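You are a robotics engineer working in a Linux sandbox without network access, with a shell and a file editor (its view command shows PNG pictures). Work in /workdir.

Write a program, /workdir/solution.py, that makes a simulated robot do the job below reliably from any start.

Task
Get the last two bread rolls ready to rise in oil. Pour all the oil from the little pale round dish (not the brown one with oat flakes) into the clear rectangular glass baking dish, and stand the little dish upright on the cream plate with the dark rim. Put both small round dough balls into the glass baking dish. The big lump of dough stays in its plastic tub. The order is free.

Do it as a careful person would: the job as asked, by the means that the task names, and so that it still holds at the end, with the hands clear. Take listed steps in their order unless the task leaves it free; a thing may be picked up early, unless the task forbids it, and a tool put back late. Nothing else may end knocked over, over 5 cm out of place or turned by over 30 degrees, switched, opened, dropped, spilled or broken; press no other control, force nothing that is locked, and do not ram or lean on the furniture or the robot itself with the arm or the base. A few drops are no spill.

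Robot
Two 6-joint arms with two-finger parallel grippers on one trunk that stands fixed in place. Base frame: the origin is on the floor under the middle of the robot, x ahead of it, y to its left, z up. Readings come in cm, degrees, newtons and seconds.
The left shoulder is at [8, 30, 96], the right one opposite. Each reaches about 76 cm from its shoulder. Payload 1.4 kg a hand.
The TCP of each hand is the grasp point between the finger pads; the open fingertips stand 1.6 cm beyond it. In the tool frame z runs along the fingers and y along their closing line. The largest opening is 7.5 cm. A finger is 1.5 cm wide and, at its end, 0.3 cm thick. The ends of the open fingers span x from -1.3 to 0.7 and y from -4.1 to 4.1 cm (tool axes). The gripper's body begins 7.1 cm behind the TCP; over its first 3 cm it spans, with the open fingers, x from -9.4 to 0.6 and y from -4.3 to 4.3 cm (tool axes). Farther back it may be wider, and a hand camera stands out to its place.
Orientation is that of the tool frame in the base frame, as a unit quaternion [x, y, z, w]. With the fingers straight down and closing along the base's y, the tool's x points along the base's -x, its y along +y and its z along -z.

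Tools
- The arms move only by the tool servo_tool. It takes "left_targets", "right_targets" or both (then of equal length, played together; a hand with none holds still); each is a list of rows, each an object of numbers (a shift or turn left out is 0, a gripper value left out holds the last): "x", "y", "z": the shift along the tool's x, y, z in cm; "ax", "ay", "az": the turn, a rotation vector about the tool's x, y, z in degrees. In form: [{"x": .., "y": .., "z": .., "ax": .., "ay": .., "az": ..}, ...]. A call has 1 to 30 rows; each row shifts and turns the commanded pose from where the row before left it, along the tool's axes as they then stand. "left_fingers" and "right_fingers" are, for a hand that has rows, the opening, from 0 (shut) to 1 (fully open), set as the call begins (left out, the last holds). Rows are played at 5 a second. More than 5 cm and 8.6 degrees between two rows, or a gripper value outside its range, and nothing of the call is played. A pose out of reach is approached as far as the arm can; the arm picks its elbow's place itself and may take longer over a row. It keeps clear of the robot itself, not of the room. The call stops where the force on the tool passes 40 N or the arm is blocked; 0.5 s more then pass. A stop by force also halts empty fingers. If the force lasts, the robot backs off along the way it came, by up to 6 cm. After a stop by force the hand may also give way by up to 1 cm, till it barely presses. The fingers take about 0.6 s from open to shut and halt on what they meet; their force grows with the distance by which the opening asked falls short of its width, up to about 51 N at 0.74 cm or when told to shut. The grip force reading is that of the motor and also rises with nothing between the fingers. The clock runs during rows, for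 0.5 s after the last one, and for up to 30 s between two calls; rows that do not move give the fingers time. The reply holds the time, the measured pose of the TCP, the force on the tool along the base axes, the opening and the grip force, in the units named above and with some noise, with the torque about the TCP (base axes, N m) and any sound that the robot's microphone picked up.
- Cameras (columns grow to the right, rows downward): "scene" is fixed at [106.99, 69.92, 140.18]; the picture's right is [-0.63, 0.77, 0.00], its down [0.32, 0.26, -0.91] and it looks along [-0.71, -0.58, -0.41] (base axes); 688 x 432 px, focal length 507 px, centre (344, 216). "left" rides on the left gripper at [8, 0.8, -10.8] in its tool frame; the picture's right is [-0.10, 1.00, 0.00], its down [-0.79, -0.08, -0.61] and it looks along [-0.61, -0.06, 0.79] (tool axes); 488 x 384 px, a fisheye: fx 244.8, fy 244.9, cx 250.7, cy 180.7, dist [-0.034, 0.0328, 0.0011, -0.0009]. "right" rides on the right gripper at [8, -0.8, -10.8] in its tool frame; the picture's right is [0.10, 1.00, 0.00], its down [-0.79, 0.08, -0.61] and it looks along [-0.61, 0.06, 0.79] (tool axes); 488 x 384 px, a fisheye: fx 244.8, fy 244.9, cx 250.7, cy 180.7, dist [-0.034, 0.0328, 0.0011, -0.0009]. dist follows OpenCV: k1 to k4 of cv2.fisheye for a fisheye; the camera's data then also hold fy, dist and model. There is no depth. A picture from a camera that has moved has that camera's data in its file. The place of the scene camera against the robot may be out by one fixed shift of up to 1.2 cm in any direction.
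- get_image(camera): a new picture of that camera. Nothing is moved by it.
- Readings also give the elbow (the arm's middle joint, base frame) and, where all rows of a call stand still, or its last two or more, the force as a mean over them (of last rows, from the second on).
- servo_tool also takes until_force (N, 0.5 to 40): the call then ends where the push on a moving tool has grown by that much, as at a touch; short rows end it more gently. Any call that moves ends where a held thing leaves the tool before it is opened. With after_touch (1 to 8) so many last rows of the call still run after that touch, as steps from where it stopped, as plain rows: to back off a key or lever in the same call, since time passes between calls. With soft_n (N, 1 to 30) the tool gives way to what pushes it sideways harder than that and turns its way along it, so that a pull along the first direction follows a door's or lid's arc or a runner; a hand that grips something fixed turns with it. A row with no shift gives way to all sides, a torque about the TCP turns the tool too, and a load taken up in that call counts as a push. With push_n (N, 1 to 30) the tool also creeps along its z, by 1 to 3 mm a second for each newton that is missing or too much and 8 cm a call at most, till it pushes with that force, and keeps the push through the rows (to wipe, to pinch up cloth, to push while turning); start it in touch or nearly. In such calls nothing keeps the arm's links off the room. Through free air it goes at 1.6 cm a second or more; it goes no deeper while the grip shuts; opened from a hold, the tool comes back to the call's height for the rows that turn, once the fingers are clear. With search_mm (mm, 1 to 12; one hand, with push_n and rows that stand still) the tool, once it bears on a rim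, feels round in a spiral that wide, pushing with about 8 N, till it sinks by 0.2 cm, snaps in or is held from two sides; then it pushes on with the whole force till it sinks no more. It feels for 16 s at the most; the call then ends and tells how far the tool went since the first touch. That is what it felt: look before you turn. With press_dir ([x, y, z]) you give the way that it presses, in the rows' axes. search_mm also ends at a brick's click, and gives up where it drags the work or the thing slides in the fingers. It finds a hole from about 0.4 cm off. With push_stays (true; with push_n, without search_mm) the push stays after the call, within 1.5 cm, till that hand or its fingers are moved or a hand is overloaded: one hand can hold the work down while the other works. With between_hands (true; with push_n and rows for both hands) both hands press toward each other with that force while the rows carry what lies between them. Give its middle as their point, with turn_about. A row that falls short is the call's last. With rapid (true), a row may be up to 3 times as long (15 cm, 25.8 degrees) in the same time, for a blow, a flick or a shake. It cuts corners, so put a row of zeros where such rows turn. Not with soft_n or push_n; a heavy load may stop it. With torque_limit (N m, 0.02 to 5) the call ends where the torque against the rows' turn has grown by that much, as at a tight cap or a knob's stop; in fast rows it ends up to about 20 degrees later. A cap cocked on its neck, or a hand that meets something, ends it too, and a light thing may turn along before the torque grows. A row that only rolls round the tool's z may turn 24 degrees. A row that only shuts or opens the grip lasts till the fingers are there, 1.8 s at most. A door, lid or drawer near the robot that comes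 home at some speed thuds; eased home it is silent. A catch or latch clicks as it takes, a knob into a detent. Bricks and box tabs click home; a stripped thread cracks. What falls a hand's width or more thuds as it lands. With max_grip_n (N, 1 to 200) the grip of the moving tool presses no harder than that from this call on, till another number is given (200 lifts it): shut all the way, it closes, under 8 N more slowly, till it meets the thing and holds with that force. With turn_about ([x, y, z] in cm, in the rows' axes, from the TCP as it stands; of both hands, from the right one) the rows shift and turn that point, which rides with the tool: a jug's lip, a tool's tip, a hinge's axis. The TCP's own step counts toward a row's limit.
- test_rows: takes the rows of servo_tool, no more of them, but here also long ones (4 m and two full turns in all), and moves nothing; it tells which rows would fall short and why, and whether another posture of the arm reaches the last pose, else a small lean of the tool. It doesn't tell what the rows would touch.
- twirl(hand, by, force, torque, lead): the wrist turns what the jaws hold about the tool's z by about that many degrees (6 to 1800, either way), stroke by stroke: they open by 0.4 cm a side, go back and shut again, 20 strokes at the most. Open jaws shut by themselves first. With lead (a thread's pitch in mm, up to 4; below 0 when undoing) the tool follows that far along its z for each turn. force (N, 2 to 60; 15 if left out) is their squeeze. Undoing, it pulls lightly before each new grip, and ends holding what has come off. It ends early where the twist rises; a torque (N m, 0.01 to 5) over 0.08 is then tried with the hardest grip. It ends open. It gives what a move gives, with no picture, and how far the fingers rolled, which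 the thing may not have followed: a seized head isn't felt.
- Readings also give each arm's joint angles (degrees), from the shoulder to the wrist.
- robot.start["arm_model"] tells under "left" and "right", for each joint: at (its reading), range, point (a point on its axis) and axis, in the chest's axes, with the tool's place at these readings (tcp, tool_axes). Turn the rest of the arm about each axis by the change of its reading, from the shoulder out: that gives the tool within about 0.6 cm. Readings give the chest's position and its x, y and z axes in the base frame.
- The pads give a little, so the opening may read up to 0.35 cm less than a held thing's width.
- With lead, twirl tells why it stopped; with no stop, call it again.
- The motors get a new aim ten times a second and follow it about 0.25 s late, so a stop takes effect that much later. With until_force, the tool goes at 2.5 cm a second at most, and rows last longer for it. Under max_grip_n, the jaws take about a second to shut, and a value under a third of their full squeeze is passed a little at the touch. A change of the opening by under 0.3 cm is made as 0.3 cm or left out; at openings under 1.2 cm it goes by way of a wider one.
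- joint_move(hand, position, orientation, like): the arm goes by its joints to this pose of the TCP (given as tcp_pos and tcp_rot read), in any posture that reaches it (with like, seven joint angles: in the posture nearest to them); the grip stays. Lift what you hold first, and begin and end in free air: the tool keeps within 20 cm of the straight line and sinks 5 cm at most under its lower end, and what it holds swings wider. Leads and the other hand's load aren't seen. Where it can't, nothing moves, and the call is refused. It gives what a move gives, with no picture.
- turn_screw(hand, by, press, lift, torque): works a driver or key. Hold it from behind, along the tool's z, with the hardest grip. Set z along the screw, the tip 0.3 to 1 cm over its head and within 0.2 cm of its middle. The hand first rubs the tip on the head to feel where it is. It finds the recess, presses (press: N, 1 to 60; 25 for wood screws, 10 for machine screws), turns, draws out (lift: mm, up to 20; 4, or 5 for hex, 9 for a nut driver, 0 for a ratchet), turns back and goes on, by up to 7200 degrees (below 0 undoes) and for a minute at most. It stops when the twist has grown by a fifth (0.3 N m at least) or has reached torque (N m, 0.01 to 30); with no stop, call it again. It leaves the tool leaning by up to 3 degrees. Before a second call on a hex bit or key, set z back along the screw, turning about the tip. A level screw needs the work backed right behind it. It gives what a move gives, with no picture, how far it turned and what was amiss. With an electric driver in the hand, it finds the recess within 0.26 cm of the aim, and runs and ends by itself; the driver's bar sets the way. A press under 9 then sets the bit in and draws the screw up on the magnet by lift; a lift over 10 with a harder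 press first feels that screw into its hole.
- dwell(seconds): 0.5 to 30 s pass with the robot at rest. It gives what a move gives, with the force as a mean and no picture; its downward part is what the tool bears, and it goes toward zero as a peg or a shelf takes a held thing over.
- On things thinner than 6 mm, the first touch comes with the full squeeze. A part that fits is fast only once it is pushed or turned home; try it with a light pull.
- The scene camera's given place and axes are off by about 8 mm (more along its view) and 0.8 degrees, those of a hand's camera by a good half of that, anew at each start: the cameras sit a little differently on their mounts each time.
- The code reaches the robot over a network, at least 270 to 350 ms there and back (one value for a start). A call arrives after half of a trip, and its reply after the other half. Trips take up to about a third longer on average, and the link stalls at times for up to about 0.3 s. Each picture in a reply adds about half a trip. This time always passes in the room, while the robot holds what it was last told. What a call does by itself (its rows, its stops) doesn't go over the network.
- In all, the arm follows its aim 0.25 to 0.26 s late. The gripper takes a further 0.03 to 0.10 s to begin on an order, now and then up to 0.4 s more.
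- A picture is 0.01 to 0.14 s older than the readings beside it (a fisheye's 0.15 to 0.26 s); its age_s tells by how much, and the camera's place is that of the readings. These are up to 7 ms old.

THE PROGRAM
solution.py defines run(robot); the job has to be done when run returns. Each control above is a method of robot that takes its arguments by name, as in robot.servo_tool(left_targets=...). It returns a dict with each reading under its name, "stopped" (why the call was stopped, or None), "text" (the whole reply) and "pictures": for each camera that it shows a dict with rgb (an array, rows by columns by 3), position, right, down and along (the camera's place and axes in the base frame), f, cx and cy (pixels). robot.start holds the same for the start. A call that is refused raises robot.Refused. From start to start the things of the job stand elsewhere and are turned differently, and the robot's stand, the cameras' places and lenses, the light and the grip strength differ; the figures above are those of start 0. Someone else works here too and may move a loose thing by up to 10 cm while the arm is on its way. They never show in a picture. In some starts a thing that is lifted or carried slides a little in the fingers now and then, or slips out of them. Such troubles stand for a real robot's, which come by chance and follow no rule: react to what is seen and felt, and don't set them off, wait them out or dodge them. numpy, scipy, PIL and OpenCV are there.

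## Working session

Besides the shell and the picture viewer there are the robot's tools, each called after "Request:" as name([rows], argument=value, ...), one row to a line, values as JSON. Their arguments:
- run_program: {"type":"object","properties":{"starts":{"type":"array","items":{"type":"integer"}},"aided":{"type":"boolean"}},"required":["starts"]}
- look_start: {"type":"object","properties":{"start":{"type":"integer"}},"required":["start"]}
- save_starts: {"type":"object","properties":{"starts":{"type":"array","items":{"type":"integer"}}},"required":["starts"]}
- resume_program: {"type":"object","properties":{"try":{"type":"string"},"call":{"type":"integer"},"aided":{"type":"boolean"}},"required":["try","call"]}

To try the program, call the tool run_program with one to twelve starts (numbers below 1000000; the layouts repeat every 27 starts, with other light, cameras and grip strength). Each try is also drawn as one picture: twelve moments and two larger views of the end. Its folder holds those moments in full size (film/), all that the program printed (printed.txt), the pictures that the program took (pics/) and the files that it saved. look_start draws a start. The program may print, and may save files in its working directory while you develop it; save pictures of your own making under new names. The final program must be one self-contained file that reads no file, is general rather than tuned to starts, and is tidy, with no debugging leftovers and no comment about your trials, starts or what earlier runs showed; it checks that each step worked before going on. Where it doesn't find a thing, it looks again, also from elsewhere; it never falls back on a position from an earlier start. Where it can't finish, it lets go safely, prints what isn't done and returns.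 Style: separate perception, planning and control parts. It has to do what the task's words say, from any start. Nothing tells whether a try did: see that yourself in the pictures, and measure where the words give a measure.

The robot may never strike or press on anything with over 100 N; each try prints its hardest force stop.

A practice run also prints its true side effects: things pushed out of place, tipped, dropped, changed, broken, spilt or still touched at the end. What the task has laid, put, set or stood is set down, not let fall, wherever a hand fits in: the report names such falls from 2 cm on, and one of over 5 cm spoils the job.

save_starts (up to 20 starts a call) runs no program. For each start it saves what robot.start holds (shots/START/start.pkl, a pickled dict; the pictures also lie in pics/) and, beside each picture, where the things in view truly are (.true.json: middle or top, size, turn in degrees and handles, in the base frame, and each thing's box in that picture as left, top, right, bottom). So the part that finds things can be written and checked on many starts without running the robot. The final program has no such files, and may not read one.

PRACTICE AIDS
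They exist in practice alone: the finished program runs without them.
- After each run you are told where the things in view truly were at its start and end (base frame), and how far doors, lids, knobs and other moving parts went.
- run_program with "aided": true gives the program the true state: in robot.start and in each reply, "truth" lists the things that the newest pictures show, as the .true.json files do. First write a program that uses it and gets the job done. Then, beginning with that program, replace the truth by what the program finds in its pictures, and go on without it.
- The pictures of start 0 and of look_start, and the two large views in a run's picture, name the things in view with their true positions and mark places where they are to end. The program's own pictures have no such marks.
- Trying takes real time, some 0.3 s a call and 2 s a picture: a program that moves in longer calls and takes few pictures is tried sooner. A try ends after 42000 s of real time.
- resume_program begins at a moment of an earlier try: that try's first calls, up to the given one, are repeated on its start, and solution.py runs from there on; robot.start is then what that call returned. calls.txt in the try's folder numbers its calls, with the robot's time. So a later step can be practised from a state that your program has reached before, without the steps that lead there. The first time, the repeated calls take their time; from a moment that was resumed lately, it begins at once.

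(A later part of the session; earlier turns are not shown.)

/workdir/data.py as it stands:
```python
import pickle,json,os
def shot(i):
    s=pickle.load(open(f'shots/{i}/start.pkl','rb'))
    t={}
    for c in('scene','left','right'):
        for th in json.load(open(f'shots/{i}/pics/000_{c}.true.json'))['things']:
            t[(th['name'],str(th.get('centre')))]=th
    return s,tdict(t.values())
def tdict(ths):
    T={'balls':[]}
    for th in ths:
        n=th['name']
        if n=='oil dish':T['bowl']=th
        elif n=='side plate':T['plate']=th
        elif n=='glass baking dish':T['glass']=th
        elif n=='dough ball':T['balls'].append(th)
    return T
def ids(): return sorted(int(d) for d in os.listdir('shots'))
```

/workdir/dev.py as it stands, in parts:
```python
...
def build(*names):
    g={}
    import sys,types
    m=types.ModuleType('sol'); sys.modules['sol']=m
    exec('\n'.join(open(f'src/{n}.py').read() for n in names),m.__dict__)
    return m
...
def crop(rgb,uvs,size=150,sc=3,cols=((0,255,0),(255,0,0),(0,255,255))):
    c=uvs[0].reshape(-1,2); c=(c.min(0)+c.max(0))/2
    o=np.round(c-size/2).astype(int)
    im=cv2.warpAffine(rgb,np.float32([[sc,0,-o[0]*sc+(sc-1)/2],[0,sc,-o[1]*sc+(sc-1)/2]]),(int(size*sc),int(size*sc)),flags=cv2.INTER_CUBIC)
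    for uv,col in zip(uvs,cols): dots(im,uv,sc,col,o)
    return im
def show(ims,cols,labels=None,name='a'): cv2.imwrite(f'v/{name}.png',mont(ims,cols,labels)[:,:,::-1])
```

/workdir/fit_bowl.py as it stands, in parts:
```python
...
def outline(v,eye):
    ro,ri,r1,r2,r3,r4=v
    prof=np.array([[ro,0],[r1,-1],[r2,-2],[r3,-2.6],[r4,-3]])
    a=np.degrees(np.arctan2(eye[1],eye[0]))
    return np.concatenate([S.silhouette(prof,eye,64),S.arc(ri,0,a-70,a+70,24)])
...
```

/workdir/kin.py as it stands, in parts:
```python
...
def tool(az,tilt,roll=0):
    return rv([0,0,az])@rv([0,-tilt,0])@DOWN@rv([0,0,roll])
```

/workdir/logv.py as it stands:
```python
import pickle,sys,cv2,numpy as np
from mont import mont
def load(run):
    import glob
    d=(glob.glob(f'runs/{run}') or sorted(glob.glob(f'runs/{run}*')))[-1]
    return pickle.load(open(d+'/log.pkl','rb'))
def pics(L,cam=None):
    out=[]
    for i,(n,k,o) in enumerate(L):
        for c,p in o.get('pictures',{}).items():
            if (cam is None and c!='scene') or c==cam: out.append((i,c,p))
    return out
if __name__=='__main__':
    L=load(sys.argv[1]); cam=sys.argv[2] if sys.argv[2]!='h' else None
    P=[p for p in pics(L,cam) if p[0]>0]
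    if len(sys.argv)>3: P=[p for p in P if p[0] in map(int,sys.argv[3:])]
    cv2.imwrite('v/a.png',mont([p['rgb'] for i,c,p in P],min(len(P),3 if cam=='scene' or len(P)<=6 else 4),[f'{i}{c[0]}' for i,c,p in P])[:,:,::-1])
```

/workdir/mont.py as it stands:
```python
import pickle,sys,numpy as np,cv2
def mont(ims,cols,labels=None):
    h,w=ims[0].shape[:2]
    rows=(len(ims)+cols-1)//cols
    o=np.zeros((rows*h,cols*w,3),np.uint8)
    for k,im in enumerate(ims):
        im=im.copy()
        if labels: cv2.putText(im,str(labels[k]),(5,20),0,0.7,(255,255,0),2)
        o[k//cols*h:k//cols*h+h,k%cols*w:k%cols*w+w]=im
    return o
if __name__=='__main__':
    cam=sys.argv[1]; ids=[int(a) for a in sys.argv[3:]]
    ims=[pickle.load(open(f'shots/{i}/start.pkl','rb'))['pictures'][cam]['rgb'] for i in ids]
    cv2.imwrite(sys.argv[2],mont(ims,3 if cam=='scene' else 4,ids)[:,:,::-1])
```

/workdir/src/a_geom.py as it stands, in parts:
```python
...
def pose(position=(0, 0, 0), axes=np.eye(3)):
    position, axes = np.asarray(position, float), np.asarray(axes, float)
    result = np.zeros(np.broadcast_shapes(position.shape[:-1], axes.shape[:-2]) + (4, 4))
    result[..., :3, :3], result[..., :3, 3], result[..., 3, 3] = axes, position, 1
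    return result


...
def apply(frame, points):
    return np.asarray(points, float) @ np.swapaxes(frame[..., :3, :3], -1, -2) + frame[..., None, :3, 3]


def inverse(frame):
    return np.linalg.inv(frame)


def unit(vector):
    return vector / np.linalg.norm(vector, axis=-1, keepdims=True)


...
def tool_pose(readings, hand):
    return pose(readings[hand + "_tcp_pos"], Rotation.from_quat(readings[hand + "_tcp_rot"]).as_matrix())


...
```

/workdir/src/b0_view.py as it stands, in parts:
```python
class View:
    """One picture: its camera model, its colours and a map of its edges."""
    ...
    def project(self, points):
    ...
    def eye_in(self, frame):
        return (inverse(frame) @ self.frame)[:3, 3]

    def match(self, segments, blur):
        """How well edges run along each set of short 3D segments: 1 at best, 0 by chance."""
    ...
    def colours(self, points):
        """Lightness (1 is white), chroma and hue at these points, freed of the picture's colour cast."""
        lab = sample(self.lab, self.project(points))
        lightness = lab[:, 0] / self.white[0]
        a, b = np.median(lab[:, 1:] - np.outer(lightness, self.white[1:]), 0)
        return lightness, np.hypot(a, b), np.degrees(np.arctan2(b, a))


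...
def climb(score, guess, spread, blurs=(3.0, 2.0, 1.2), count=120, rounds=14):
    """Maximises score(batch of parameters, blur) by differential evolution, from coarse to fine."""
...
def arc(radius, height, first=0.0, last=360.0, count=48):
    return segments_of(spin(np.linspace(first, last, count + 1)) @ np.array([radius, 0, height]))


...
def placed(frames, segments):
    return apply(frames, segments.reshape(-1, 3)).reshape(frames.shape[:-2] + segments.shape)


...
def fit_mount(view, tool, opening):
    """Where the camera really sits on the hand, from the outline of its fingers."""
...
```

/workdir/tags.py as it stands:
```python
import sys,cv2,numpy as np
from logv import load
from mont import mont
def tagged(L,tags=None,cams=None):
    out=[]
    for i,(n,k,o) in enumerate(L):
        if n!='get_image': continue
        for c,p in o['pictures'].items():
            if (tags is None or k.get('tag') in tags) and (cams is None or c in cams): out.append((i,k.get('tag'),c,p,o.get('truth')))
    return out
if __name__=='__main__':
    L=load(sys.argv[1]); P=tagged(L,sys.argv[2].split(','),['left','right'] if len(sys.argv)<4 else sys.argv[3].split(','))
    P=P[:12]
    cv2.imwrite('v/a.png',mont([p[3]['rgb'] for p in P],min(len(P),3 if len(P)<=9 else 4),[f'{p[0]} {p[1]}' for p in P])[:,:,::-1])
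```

```bash
cd /workdir; cat > pv.py <<'E'
# pv.py RUN i j k ...   montage of logged pictures
from dev import *
L=pickle.load(open(glob.glob('runs/'+sys.argv[1])[0]+'/log.pkl','rb')); ims=[];lab=[]
zoom='z' in sys.argv
for i in [int(a) for a in sys.argv[2:] if a!='z']:
    for c,p in L[i][2]['pictures'].items():
        im=p['rgb']
        im=cv2.resize(im[60:250,150:350],None,fx=2,fy=2,interpolation=cv2.INTER_CUBIC) if zoom else cv2.resize(im,(488,384)) if len(sys.argv)>4 else im
        ims.append(im);lab.append('%d %s'%(i,L[i][1].get('tag','').split('.')[-1]))
show(ims,min(len(ims),4),lab)
E
python pv.py 012_start0 z 60 63 65 67 83 87 89 72; grep -n "ball\b\|left t=\|MISHAP" runs/012_start22/dbg.txt | sed -n '/dough ball scene/,$p' | grep -v "dough ball scene" | cut -c1-200 | head -75
```

```text
101:  left t=135.7 aim [ 51.43  40.27 109.  ] lag [-0.19  0.05  0.19] [ 0.  -0.4 -0.3] open 7.49 F [-6.7, 0.2, -4.1] 
103:detect dough ball hand [('0.82*', [58.6, 41.3, 0.0]), ('0.43c', [58.7, 36.2, 0.0]), ('0.38c', [51.7, 30.3, 0.0]), ('0.35c', [63.4, 32.7, 0.0])] [-3.85  2.38] [59.73 40.58 92.35]
107:ball pick [-45.  50.   0.] room 0.8 lift -0.3 margin 49.9
108:ball pick [-45.   5. -90.] room 3.3 lift 0.2 margin -74.8
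109:  left t=140.7 aim [58.46 41.37 99.83] lag [-0.2  -0.14  0.23] [0.3 0.3 0.5] open 6.79 F [-2.7, -1.0, -0.4] 
110:PIC #63 left do_balls.pick_ball.spot dough [48.0, 40.9, 91.5]|dough [60.9, 41.1, 91.5]|glass [50.3, 23.2, 92.7]|oil d [62.3, -5.1, 91.9]|side  [62.0, -5.0, 90.9]
111:detect dough ball hand [('0.63*', [59.4, 42.1, 0.0]), ('0.37', [56.8, 37.9, 0.0])] [-4.76  4.36] [60.11 41.43 91.87]
112:detect dough ball hand [('0.63*', [59.4, 42.1, 0.0]), ('0.42c', [57.5, 30.7, 0.0]), ('0.42c', [61.8, 33.0, 0.0]), ('0.36', [56.9, 37.9, 0.0])] [-4.79  4.48] [60.11 41.43 91.86]
113:PIC #64 scene do_balls.pick_ball.anchor dough [48.0, 40.9, 91.5]|dough [60.9, 41.1, 91.5]|glass [50.3, 23.2, 92.7]|oil d [62.3, -5.1, 91.9]|side  [62.0, -5.0, 90.9]
116:PIC #65 scene do_balls.pick_ball.glance dough [48.0, 40.9, 91.5]|dough [60.9, 41.1, 91.5]|glass [50.3, 23.2, 92.7]|oil d [62.3, -5.1, 91.9]|side  [62.0, -5.0, 90.9]
119:ball pick [-45.  45.   0.] room 2.0 lift -0.2 margin 47.0
120:  left t=145.2 aim [60.2  41.64 95.81] lag [-0.04 -0.03  0.53] [-0.2 -0.5 -0.1] open 6.79 F [1.7, 1.4, 0.7] 
121:PIC #67 left do_balls.pick_ball.spot dough [48.0, 40.9, 91.5]|dough [60.9, 41.1, 91.5]|glass [50.3, 23.2, 92.7]|oil d [62.3, -5.1, 91.9]|side  [62.0, -5.0, 90.9]
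122:detect dough ball hand [('0.59*', [59.8, 41.9, 0.0]), ('0.33c', [62.1, 45.6, 0.0])] [-3.7   6.81] [60.11 41.34 91.84]
123:  left t=148.1 aim [60.03 41.45 92.47] lag [-0.03  0.02 -0.13] [-0.2 -0.  -0. ] open 6.79 F [4.0, 1.8, 1.4] 
124:  left t=149.5 aim [60.02 41.39 93.13] lag [-0.07 -0.02 -0.78] [-0.2  0.6 -0.1] open 6.79 F [-2.1, -0.1, -1.8] 
125:  left t=151.0 aim [60.06 41.44 91.28] lag [-0.06  0.08  0.83] [-0.2  1.  -0.1] open 6.79 F [-6.5, -3.4, -3.3] stopped in row 3 (left hand): the force on the tool changed by as much as was asked; 
126:PIC #71 left _run_code.do_balls.pick_ball dough [48.0, 40.9, 91.5]|dough [60.9, 41.1, 91.5]|glass [50.3, 23.2, 92.7]|oil d [62.3, -5.1, 91.9]|side  [62.0, -5.0, 90.9]
127:  left t=154.3 aim [60.   41.52 92.11] lag [ 0.09 -0.08 -0.23] [ 0.2 -0.3 -0. ] open 4.41 F [1.0, 1.3, 0.3] 
128:PIC #73 left _run_code.do_balls.pick_ball dough [48.0, 40.9, 91.5]|dough [60.9, 41.0, 91.5]|glass [50.3, 23.2, 92.7]|oil d [62.3, -5.1, 91.9]|side  [62.0, -5.0, 90.9]
129:  left t=157.0 aim [60.   41.52 94.11] lag [-0.18 -0.12 -0.81] [-0.1  0.6  0. ] open 4.03 F [-2.5, -0.9, -2.3] 
130:PIC #75 left _run_code.do_balls.pick_ball dough [48.0, 40.9, 91.5]|dough [60.6, 40.9, 92.8]|glass [50.3, 23.2, 92.7]|oil d [62.3, -5.1, 91.9]|side  [62.0, -5.0, 90.9]
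131:  left t=159.1 aim [60.27 41.56 92.69] lag [-0.07 -0.15 -0.39] [0.1 0.4 0. ] open 4.03 F [7.0, 2.6, 1.7] 
132:  left t=160.4 aim [60.16 41.59 92.27] lag [ 0.08 -0.08 -0.36] [ 0.3 -0.   0. ] open 4.03 F [-2.9, -1.9, -1.5] 
133:  left t=161.8 aim [60.16 41.59 92.27] lag [ 0.07 -0.07 -0.33] [ 0.3 -0.1  0.2] open 6.02 F [5.4, 1.4, 0.0] 
134:  left t=164.6 aim [ 60.16  41.59 100.77] lag [-0.13 -0.22  0.54] [ 0.6 -1.   0.1] open 6.02 F [-11.2, -4.7, -6.4] 
135:MISHAP the dough ball does not sit well in the fingers
136:  left t=169.1 aim [ 28.  46. 112.] lag [ 0.08 -0.37 -0.14] [ 0.1 -0.8 -0.3] open 6.02 F [0.7, -1.2, -0.5] 
142:  left t=174.4 aim [ 50.65  40.1  109.  ] lag [-0.27 -0.03  0.31] [ 0.4 -1.1 -0.2] open 7.49 F [-7.3, -1.0, -6.2] 
144:detect dough ball hand [('0.72*', [59.1, 42.5, 0.0]), ('0.41c', [51.7, 30.2, 0.0]), ('0.37c', [59.7, 36.3, 0.0]), ('0.36c', [60.2, 31.2, 0.0])] [-2.52  5.84] [59.87 40.68 92.3 ]
148:ball pick [-45.  45.   0.] room 1.9 lift -0.2 margin 48.0
149:ball pick [-45.   5. -90.] room 4.7 lift 0.2 margin -76.3
150:  left t=179.3 aim [58.98 42.54 99.91] lag [-0.34 -0.39  0.69] [ 0.6 -0.6  0.6] open 6.79 F [-5.8, -3.6, -1.5] 
151:PIC #87 left do_balls.pick_ball.spot dough [48.0, 40.9, 91.5]|dough [61.0, 41.1, 91.6]|glass [50.3, 23.2, 92.7]|oil d [62.3, -5.1, 91.9]|side  [62.0, -5.0, 90.9]
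152:detect dough ball hand [('0.53*', [60.8, 41.6, 0.0]), ('0.38', [56.7, 38.7, 0.0])] [-0.43  3.4 ] [60.82 41.05 91.  ]
153:detect dough ball hand [('0.53*', [60.8, 41.4, 0.0]), ('0.50c', [57.6, 30.3, 0.0]), ('0.39c', [64.3, 29.0, 0.0]), ('0.38', [56.4, 38.6, 0.0])] [-0.01  2.65] [60.84 41.03 90.98]
154:PIC #88 scene do_balls.pick_ball.anchor dough [48.0, 40.9, 91.5]|dough [61.0, 41.1, 91.6]|glass [50.3, 23.2, 92.7]|oil d [62.3, -5.1, 91.9]|side  [62.0, -5.0, 90.9]
157:PIC #89 scene do_balls.pick_ball.glance dough [48.0, 40.9, 91.5]|dough [61.0, 41.1, 91.6]|glass [50.3, 23.2, 92.7]|oil d [62.3, -5.1, 91.9]|side  [62.0, -5.0, 90.9]
160:ball pick [-45.  50.   0.] room 1.3 lift -0.3 margin 49.0
161:  left t=183.8 aim [61.05 41.51 94.39] lag [-0.03  0.12  1.05] [ 1.2 -1.1  0.3] open 6.79 F [5.3, 1.9, 2.6] 
162:  left t=185.0 aim [60.74 40.99 94.03] lag [-0.09  0.18 -0.02] [ 0.9 -0.4  0.3] open 6.79 F [2.5, 1.9, 0.4] 
163:PIC #92 left do_balls.pick_ball.spot dough [48.0, 40.9, 91.5]|dough [61.0, 41.1, 91.6]|glass [50.3, 23.2, 92.7]|oil d [62.3, -5.1, 91.9]|side  [62.0, -5.0, 90.9]
164:detect dough ball hand [('0.49*', [61.4, 40.5, 0.0]), ('0.40', [59.4, 41.5, 0.0])] [0.49 0.28] [61.42 40.49 90.78]
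165:  left t=187.4 aim [61.4  40.39 91.89] lag [ 0.1  -0.05  1.01] [ 0.5 -1.1  0. ] open 6.79 F [-2.6, -0.3, 1.5] 
166:  left t=188.9 aim [61.22 40.61 90.86] lag [ 0.15 -0.14  0.91] [ 0.4 -1.3  0.1] open 6.79 F [1.4, 0.6, 1.8] 
167:  left t=190.2 aim [61.16 40.7  88.46] lag [ 0.1  -0.26  3.1 ] [ 0.2 -1.3  0.1] open 6.79 F [0.5, 0.1, 0.5] stopped in row 3 (left hand): the force on the tool changed by as much as was asked; the
168:PIC #96 left _run_code.do_balls.pick_ball dough [48.0, 40.9, 91.5]|dough [61.0, 41.1, 91.6]|glass [50.3, 23.2, 92.7]|oil d [62.3, -5.1, 91.9]|side  [62.0, -5.0, 90.9]
169:  left t=193.9 aim [61.26 40.44 91.56] lag [-0.03 -0.03  0.28] [-0.   0.3  0.2] open 4.03 F [0.9, 0.0, 0.4] 
170:PIC #98 left _run_code.do_balls.pick_ball dough [48.0, 40.9, 91.5]|dough [60.7, 40.8, 91.6]|glass [50.3, 23.2, 92.7]|oil d [62.3, -5.1, 91.9]|side  [62.0, -5.0, 90.9]
171:  left t=196.7 aim [61.26 40.44 93.56] lag [-0.21 -0.01 -0.38] [-0.1  1.3  0.1] open 3.64 F [-4.6, -1.7, -2.4] 
172:PIC #100 left _run_code.do_balls.pick_ball dough [48.0, 40.9, 91.5]|dough [60.5, 40.8, 92.6]|glass [50.3, 23.2, 92.7]|oil d [62.3, -5.1, 91.9]|side  [62.0, -5.0, 90.9]
173:  left t=198.8 aim [61.44 40.42 92.22] lag [ 0.01  0.06 -0.07] [0.2 0.9 0.2] open 3.64 F [-2.3, -1.6, 0.2] 
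174:  left t=200.2 aim [61.44 40.42 92.22] lag [ 0.05  0.05 -0.15] [0.2 0.7 0.2] open 6.05 F [4.1, 1.7, 1.5] 
175:  left t=203.0 aim [ 61.44  40.42 100.72] lag [-0.07  0.03  0.5 ] [ 0.4 -0.   0.3] open 6.05 F [-7.4, -3.9, -2.3] 
176:MISHAP the dough ball does not sit well in the fingers
177:  left t=207.7 aim [ 28.  46. 112.] lag [0.57 0.05 0.31] [-0.2  0.3 -0.3] open 6.05 F [0.3, 0.0, 0.6] 
183:  left t=213.1 aim [ 50.85  39.96 109.  ] lag [ 0.   -0.07  0.02] [ 0.2  0.1 -0.2] open 7.49 F [0.4, 0.8, 0.7] 
185:detect dough ball hand [('0.69*', [58.6, 43.0, 0.0]), ('0.55c', [48.1, 40.8, 0.0]), ('0.37c', [50.9, 29.7, 0.0]), ('0.35c', [58.7, 36.2, 0.0])] [-4.42  8.4 ] [59.96 40.45 92.35]
189:ball pick [-45.  35.   0.] room 2.0 lift -0.1 margin 32.9
190:ball pick [-45.   5. -90.] room 5.2 lift 0.2 margin -76.5
191:  left t=217.8 aim [ 58.49  43.06 100.04] lag [-0.07 -0.05  0.78] [0.4 0.  0.1] open 6.79 F [-1.2, -0.1, 1.1] 
192:PIC #111 left do_balls.pick_ball.spot dough [48.0, 40.9, 91.5]|dough [61.1, 40.9, 91.6]|glass [50.3, 23.2, 92.7]|oil d [62.3, -5.1, 91.9]|side  [62.0, -5.0, 90.9]
193:detect dough ball hand [('0.53*', [61.5, 40.8, 0.0]), ('0.40', [55.9, 38.3, 0.0])] [4.13 0.66] [60.84 40.7  90.64]
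194:detect dough ball hand [('0.53*', [61.2, 41.0, 0.0]), ('0.41c', [80.6, 19.2, 0.0]), ('0.41', [56.9, 32.2, 0.0]), ('0.40c', [56.1, 38.4, 0.0])] [3.16 1.07] [60.72 40.78 90.76]
195:PIC #112 scene do_balls.pick_ball.anchor dough [48.0, 40.9, 91.5]|dough [61.1, 40.9, 91.6]|glass [50.3, 23.2, 92.7]|oil d [62.3, -5.1, 91.9]|side  [62.0, -5.0, 90.9]
198:PIC #113 scene do_balls.pick_ball.glance dough [48.0, 40.9, 91.5]|dough [61.1, 40.9, 91.6]|glass [50.3, 23.2, 92.7]|oil d [62.3, -5.1, 91.9]|side  [62.0, -5.0, 90.9]
201:ball pick [-45.  45.   0.] room 0.3 lift -0.2 margin 38.2
202:ball pick [-45.   5. -90.] room 2.9 lift 0.2 margin -76.5
203:  left t=221.9 aim [61.39 40.89 99.91] lag [-0.1   0.08  0.01] [0.6 0.7 0.6] open 6.79 F [-5.9, -2.0, -1.8] 
204:PIC #115 left do_balls.pick_ball.spot dough [48.0, 40.9, 91.5]|dough [61.1, 40.9, 91.6]|glass [50.3, 23.2, 92.7]|oil d [62.3, -5.1, 91.9]|side  [62.0, -5.0, 90.9]
205:detect dough ball hand [('0.51*', [61.0, 41.2, 0.0]), ('0.23c', [63.5, 44.1, 0.0])] [0.96 4.7 ] [60.86 40.51 90.85]
206:detect dough ball hand [('0.51*', [61.1, 41.1, 0.0]), ('0.47c', [63.7, 30.6, 0.0]), ('0.33', [56.7, 37.7, 0.0]), ('0.31', [52.4, 39.1, 0.0])] [0.98 5.09] [60.99 40.4  90.71]
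207:PIC #116 scene do_balls.pick_ball.anchor dough [48.0, 40.9, 91.5]|dough [61.1, 40.9, 91.6]|glass [50.3, 23.2, 92.7]|oil d [62.3, -5.1, 91.9]|side  [62.0, -5.0, 90.9]
210:PIC #117 scene do_balls.pick_ball.glance dough [48.0, 40.9, 91.5]|dough [61.1, 40.9, 91.6]|glass [50.3, 23.2, 92.7]|oil d [62.3, -5.1, 91.9]|side  [62.0, -5.0, 90.9]
213:ball pick [-45.  50.   0.] room 0.9 lift -0.3 margin 48.3
```

View /workdir/v/a.png

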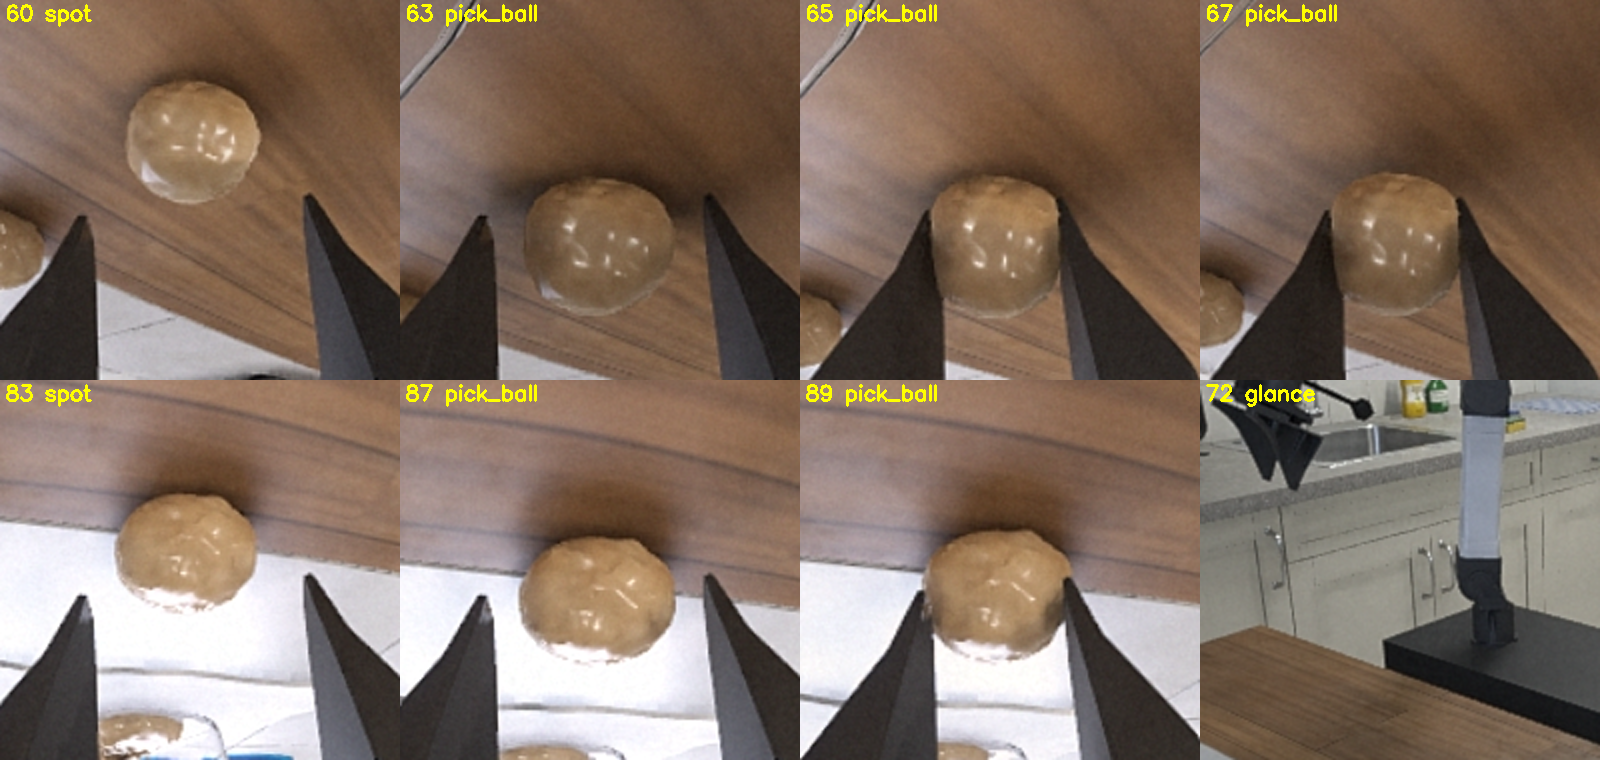

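```bash
cd /workdir; cat > ev_ballheld.py <<'E'
from dev import *
S=build('a_geom','b0_view','b1_find'); S.note=lambda *a:None
mounts={}
def handview(f):
    key=(f['run'],f['cam']); h=f['cam']
    if key not in mounts:
        s=pickle.load(open(f'runs/{f["run"]}/log.pkl','rb'))[0][2]
        T=S.tool_pose(s,h); V=S.View(s['pictures'][h])
        mounts[key]=(S.inverse(T)@V.frame,S.fit_mount(V,T,s[h+'_gripper_width']))
    n,m=mounts[key]; V=S.View(f['pic']); V.tool=V.frame@S.inverse(n); V.frame=V.tool@m
    return V
def ov(V,s,shape): return V.project(S.placed(s.frame,shape.outline(V.eye_in(s.frame))))
def fit(V):
    eye=V.eye_in(V.tool); t=S.unit(eye); a=S.unit(np.cross([0,1,0],t)); ax=np.column_stack([a,np.cross(t,a),t])
    o=np.concatenate([S.arc(1,0,-48,48,12),S.arc(1,0,132,228,12)])
    def frames(v): return V.tool@S.pose(np.array([0,0,0.2])+v[:,:3]*[1,1,0]@ax.T,ax*(2.2+v[:,2,None,None]))
    sl=np.array([.6,.25,.15])
    def score(v,b): return V.match(S.placed(frames(v),o),b)-0.02*np.square(v/sl).sum(1)
    v,m=S.climb(score,np.zeros(3),sl,(3.,2.),40); F=frames(v[None])[0]
    pts=np.concatenate([S.arc(r,0,count=24)[:,0] for r in(.25,.45,.65)]); L,c,h=V.colours(S.apply(F,pts))
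    return v,m,np.median(L),np.percentile(L,95)/np.median(L),c,h,V.project(S.placed(F,o))
if __name__=='__main__':
  ims=[];lab=[]
  for f in list(frames('007*',['ball_lifted','ball_over'],['left']))+list(frames('012*',['do_balls.pick_ball'],['left'])):
    if f['read']['left_gripper_width']>5: continue
    V=handview(f); d=min(np.linalg.norm(V.tool[:3,3]-b['centre']) for b in f['T']['balls'])
    r=fit(V); print(f['name'][:16],'HELD' if d<2.6 else '----','%.1f'%d,r[0],np.array(r[1:6]))
    ims.append(crop(V.rgb,[r[6]],130,1.2)); lab.append('%.2f'%r[1])
  show(ims,11,lab)
E
python ev_ballheld.py | sort -k3,3 | cut -c1-100
```

```text
0 do_balls.pick_ ---- 3.4 [-0.8   0.01 -0.1 ] [ 0.62  0.5   1.28 17.68 71.05]
0 do_balls.pick_ HELD 1.4 [ 0.03 -0.04 -0.09] [ 0.83  0.69  1.27 20.59 71.8 ]
0 do_balls.pick_ HELD 1.5 [-0.08 -0.01 -0.11] [ 0.87  0.69  1.26 18.95 71.97]
0 do_balls.pick_ HELD 1.8 [-0.04  0.11  0.15] [ 0.57  0.75  1.65 22.13 75.21]
0 do_balls.pick_ HELD 1.9 [-0.71 -0.01 -0.17] [ 0.59  0.75  1.17 23.54 74.61]
0 do_balls.pick_ HELD 2.6 [-0.28 -0.22 -0.3 ] [ 0.65  0.78  1.38 23.32 75.4 ]
22 do_balls.pick HELD 0.5 [-0.47 -0.02  0.03] [ 0.7   0.69  1.28 20.07 72.31]
22 do_balls.pick HELD 0.6 [-0.45 -0.08 -0.07] [ 0.64  0.72  1.21 22.82 73.93]
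22 do_balls.pick HELD 0.6 [-0.71 -0.09  0.14] [ 0.74  0.77  1.18 21.7  76.71]
22 do_balls.pick HELD 0.7 [-0.3 -0.1  0. ] [ 0.69  0.71  1.26 21.04 72.43]
22 do_balls.pick HELD 0.7 [-0.78 -0.08  0.15] [ 0.61  0.75  1.16 18.7  77.14]
22 do_balls.pick HELD 0.8 [-0.53  0.03  0.02] [ 0.79  0.64  1.14 19.52 76.36]
22 do_balls.pick HELD 0.9 [-0.46 -0.02  0.  ] [ 0.85  0.65  1.17 17.12 74.92]
22 do_balls.pick HELD 0.9 [-0.76 -0.27 -0.05] [ 0.65  0.74  1.19 22.23 73.65]
22 do_balls.pick HELD 1.1 [-0.24 -0.04 -0.18] [ 0.58  0.68  1.14 19.38 71.23]
22 do_balls.pick HELD 1.2 [-0.29 -0.04 -0.23] [ 0.61  0.72  1.16 19.58 73.55]
0 ball_lifted l HELD 1.2 [-0.99 -0.04  0.  ] [ 0.72  0.71  1.19 27.78 75.48]
0 ball_lifted l HELD 1.3 [-1.52  0.03 -0.09] [ 0.61  0.78  1.25 22.95 75.74]
0 ball_over l ---- 10.6 [0.66 0.05 0.07] [  0.5    1.22   1.04   2.5  -91.6 ]
0 ball_over l HELD 1.3 [-1.93  0.   -0.24] [ 0.48  0.76  1.15 27.4  76.28]
10 ball_lifted l HELD 0.6 [-0.13 -0.1  -0.07] [ 0.67  0.67  1.2  24.54 77.31]
10 ball_lifted l HELD 0.8 [-0.71  0.09 -0.03] [ 0.73  0.73  1.22 22.52 77.42]
10 ball_over l HELD 0.4 [-0.22 -0.29 -0.07] [ 0.64  0.74  1.22 21.5  77.12]
10 ball_over l HELD 1.0 [-0.66  0.01 -0.04] [ 0.71  0.78  1.17 20.61 77.86]
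14 ball_lifted l HELD 0.7 [-0.69 -0.02 -0.03] [ 0.72  0.67  1.17 25.47 77.66]
14 ball_lifted l HELD 0.8 [-0.62  0.06 -0.04] [ 0.79  0.83  1.24 24.06 78.2 ]
14 ball_over l HELD 0.7 [-0.61  0.01 -0.02] [ 0.79  0.89  1.23 22.6  78.74]
14 ball_over l HELD 0.7 [-0.69 -0.02  0.01] [ 0.76  0.83  1.2  24.99 79.64]
17 ball_lifted l HELD 1.4 [-0.31 -0.01 -0.31] [ 0.54  0.56  1.22 19.6  74.13]
17 ball_lifted l HELD 1.6 [-0.85  0.   -0.12] [ 0.65  0.68  1.28 20.15 77.45]
17 ball_over l HELD 1.4 [-0.54  0.07 -0.11] [ 0.76  0.72  1.09 23.79 78.6 ]
17 ball_over l HELD 1.7 [-0.92  0.   -0.14] [ 0.72  0.88  1.28 22.91 79.96]
19 ball_lifted l HELD 0.9 [-0.37 -0.01  0.02] [ 0.78  0.88  1.17 24.91 79.02]
19 ball_lifted l HELD 0.9 [-0.44 -0.05 -0.19] [ 0.69  0.73  1.21 26.76 81.18]
19 ball_over l HELD 1.0 [-0.18 -0.01  0.09] [ 0.72  0.61  1.4  18.82 75.47]
19 ball_over l HELD 1.1 [-0.41  0.    0.04] [ 0.78  0.65  1.33 18.03 77.05]
2 ball_lifted l HELD 1.1 [-0.09  0.1  -0.08] [ 0.69  0.56  1.14 15.92 72.03]
2 ball_lifted l HELD 1.5 [-0.39  0.05 -0.21] [ 0.54  0.66  1.14 24.24 74.35]
2 ball_over l HELD 1.1 [-0.07  0.08 -0.06] [ 0.78  0.92  1.14 21.95 74.84]
2 ball_over l HELD 1.3 [-0.07  0.22  0.12] [ 0.51  0.78  1.49 26.35 76.67]
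22 ball_lifted l ---- 10.0 [ 1.08  0.21 -0.01] [ 0.17  0.94  1.03  2.36 94.22]
22 ball_lifted l HELD 0.9 [-0.58  0.02 -0.05] [ 0.64  0.69  1.17 19.95 77.08]
22 ball_lifted l HELD 1.7 [-0.88  0.14  0.06] [ 0.47  0.62  1.55 19.64 72.22]
22 ball_over l ---- 16.8 [-0.07  0.01 -0.09] [ 0.53  0.95  1.29  1.71 97.62]
22 ball_over l ---- 8.4 [0.25 0.22 0.  ] [ 0.5   0.92  1.29  2.07 99.85]
22 ball_over l HELD 1.1 [-0.67  0.   -0.06] [ 0.62  0.86  1.13 20.06 78.18]
3 ball_lifted l ---- 8.9 [-0.48 -0.05  0.13] [  0.27   1.11   1.03   0.91 -76.06]
3 ball_lifted l ---- 9.0 [ 1.08 -0.09  0.07] [ 0.26  1.09  1.05  1.28 79.09]
3 ball_lifted l ---- 9.1 [-0.52 -0.11  0.03] [  0.23   1.12   1.03   0.9  -92.32]
3 ball_lifted l ---- 9.4 [-0.71 -0.04 -0.32] [  0.31   1.1    1.02   1.63 -75.27]
3 ball_lifted l HELD 1.3 [-0.07 -0.02 -0.  ] [ 0.74  0.76  1.2  23.02 78.11]
3 ball_over l ---- 11.0 [ 0.27  0.16 -0.15] [  0.39   1.01   1.14   3.74 -75.16]
3 ball_over l ---- 12.5 [-0.63  0.11  0.09] [  0.45   1.08   1.05   5.59 -81.65]
3 ball_over l ---- 12.6 [-0.61  0.13  0.11] [  0.42   1.07   1.06   3.2  -74.15]
3 ball_over l ---- 12.7 [-0.79  0.08  0.1 ] [  0.39   1.07   1.06   5.6  -78.29]
3 ball_over l HELD 1.2 [-0.13  0.02 -0.03] [ 0.74  0.89  1.2  22.42 79.64]
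```

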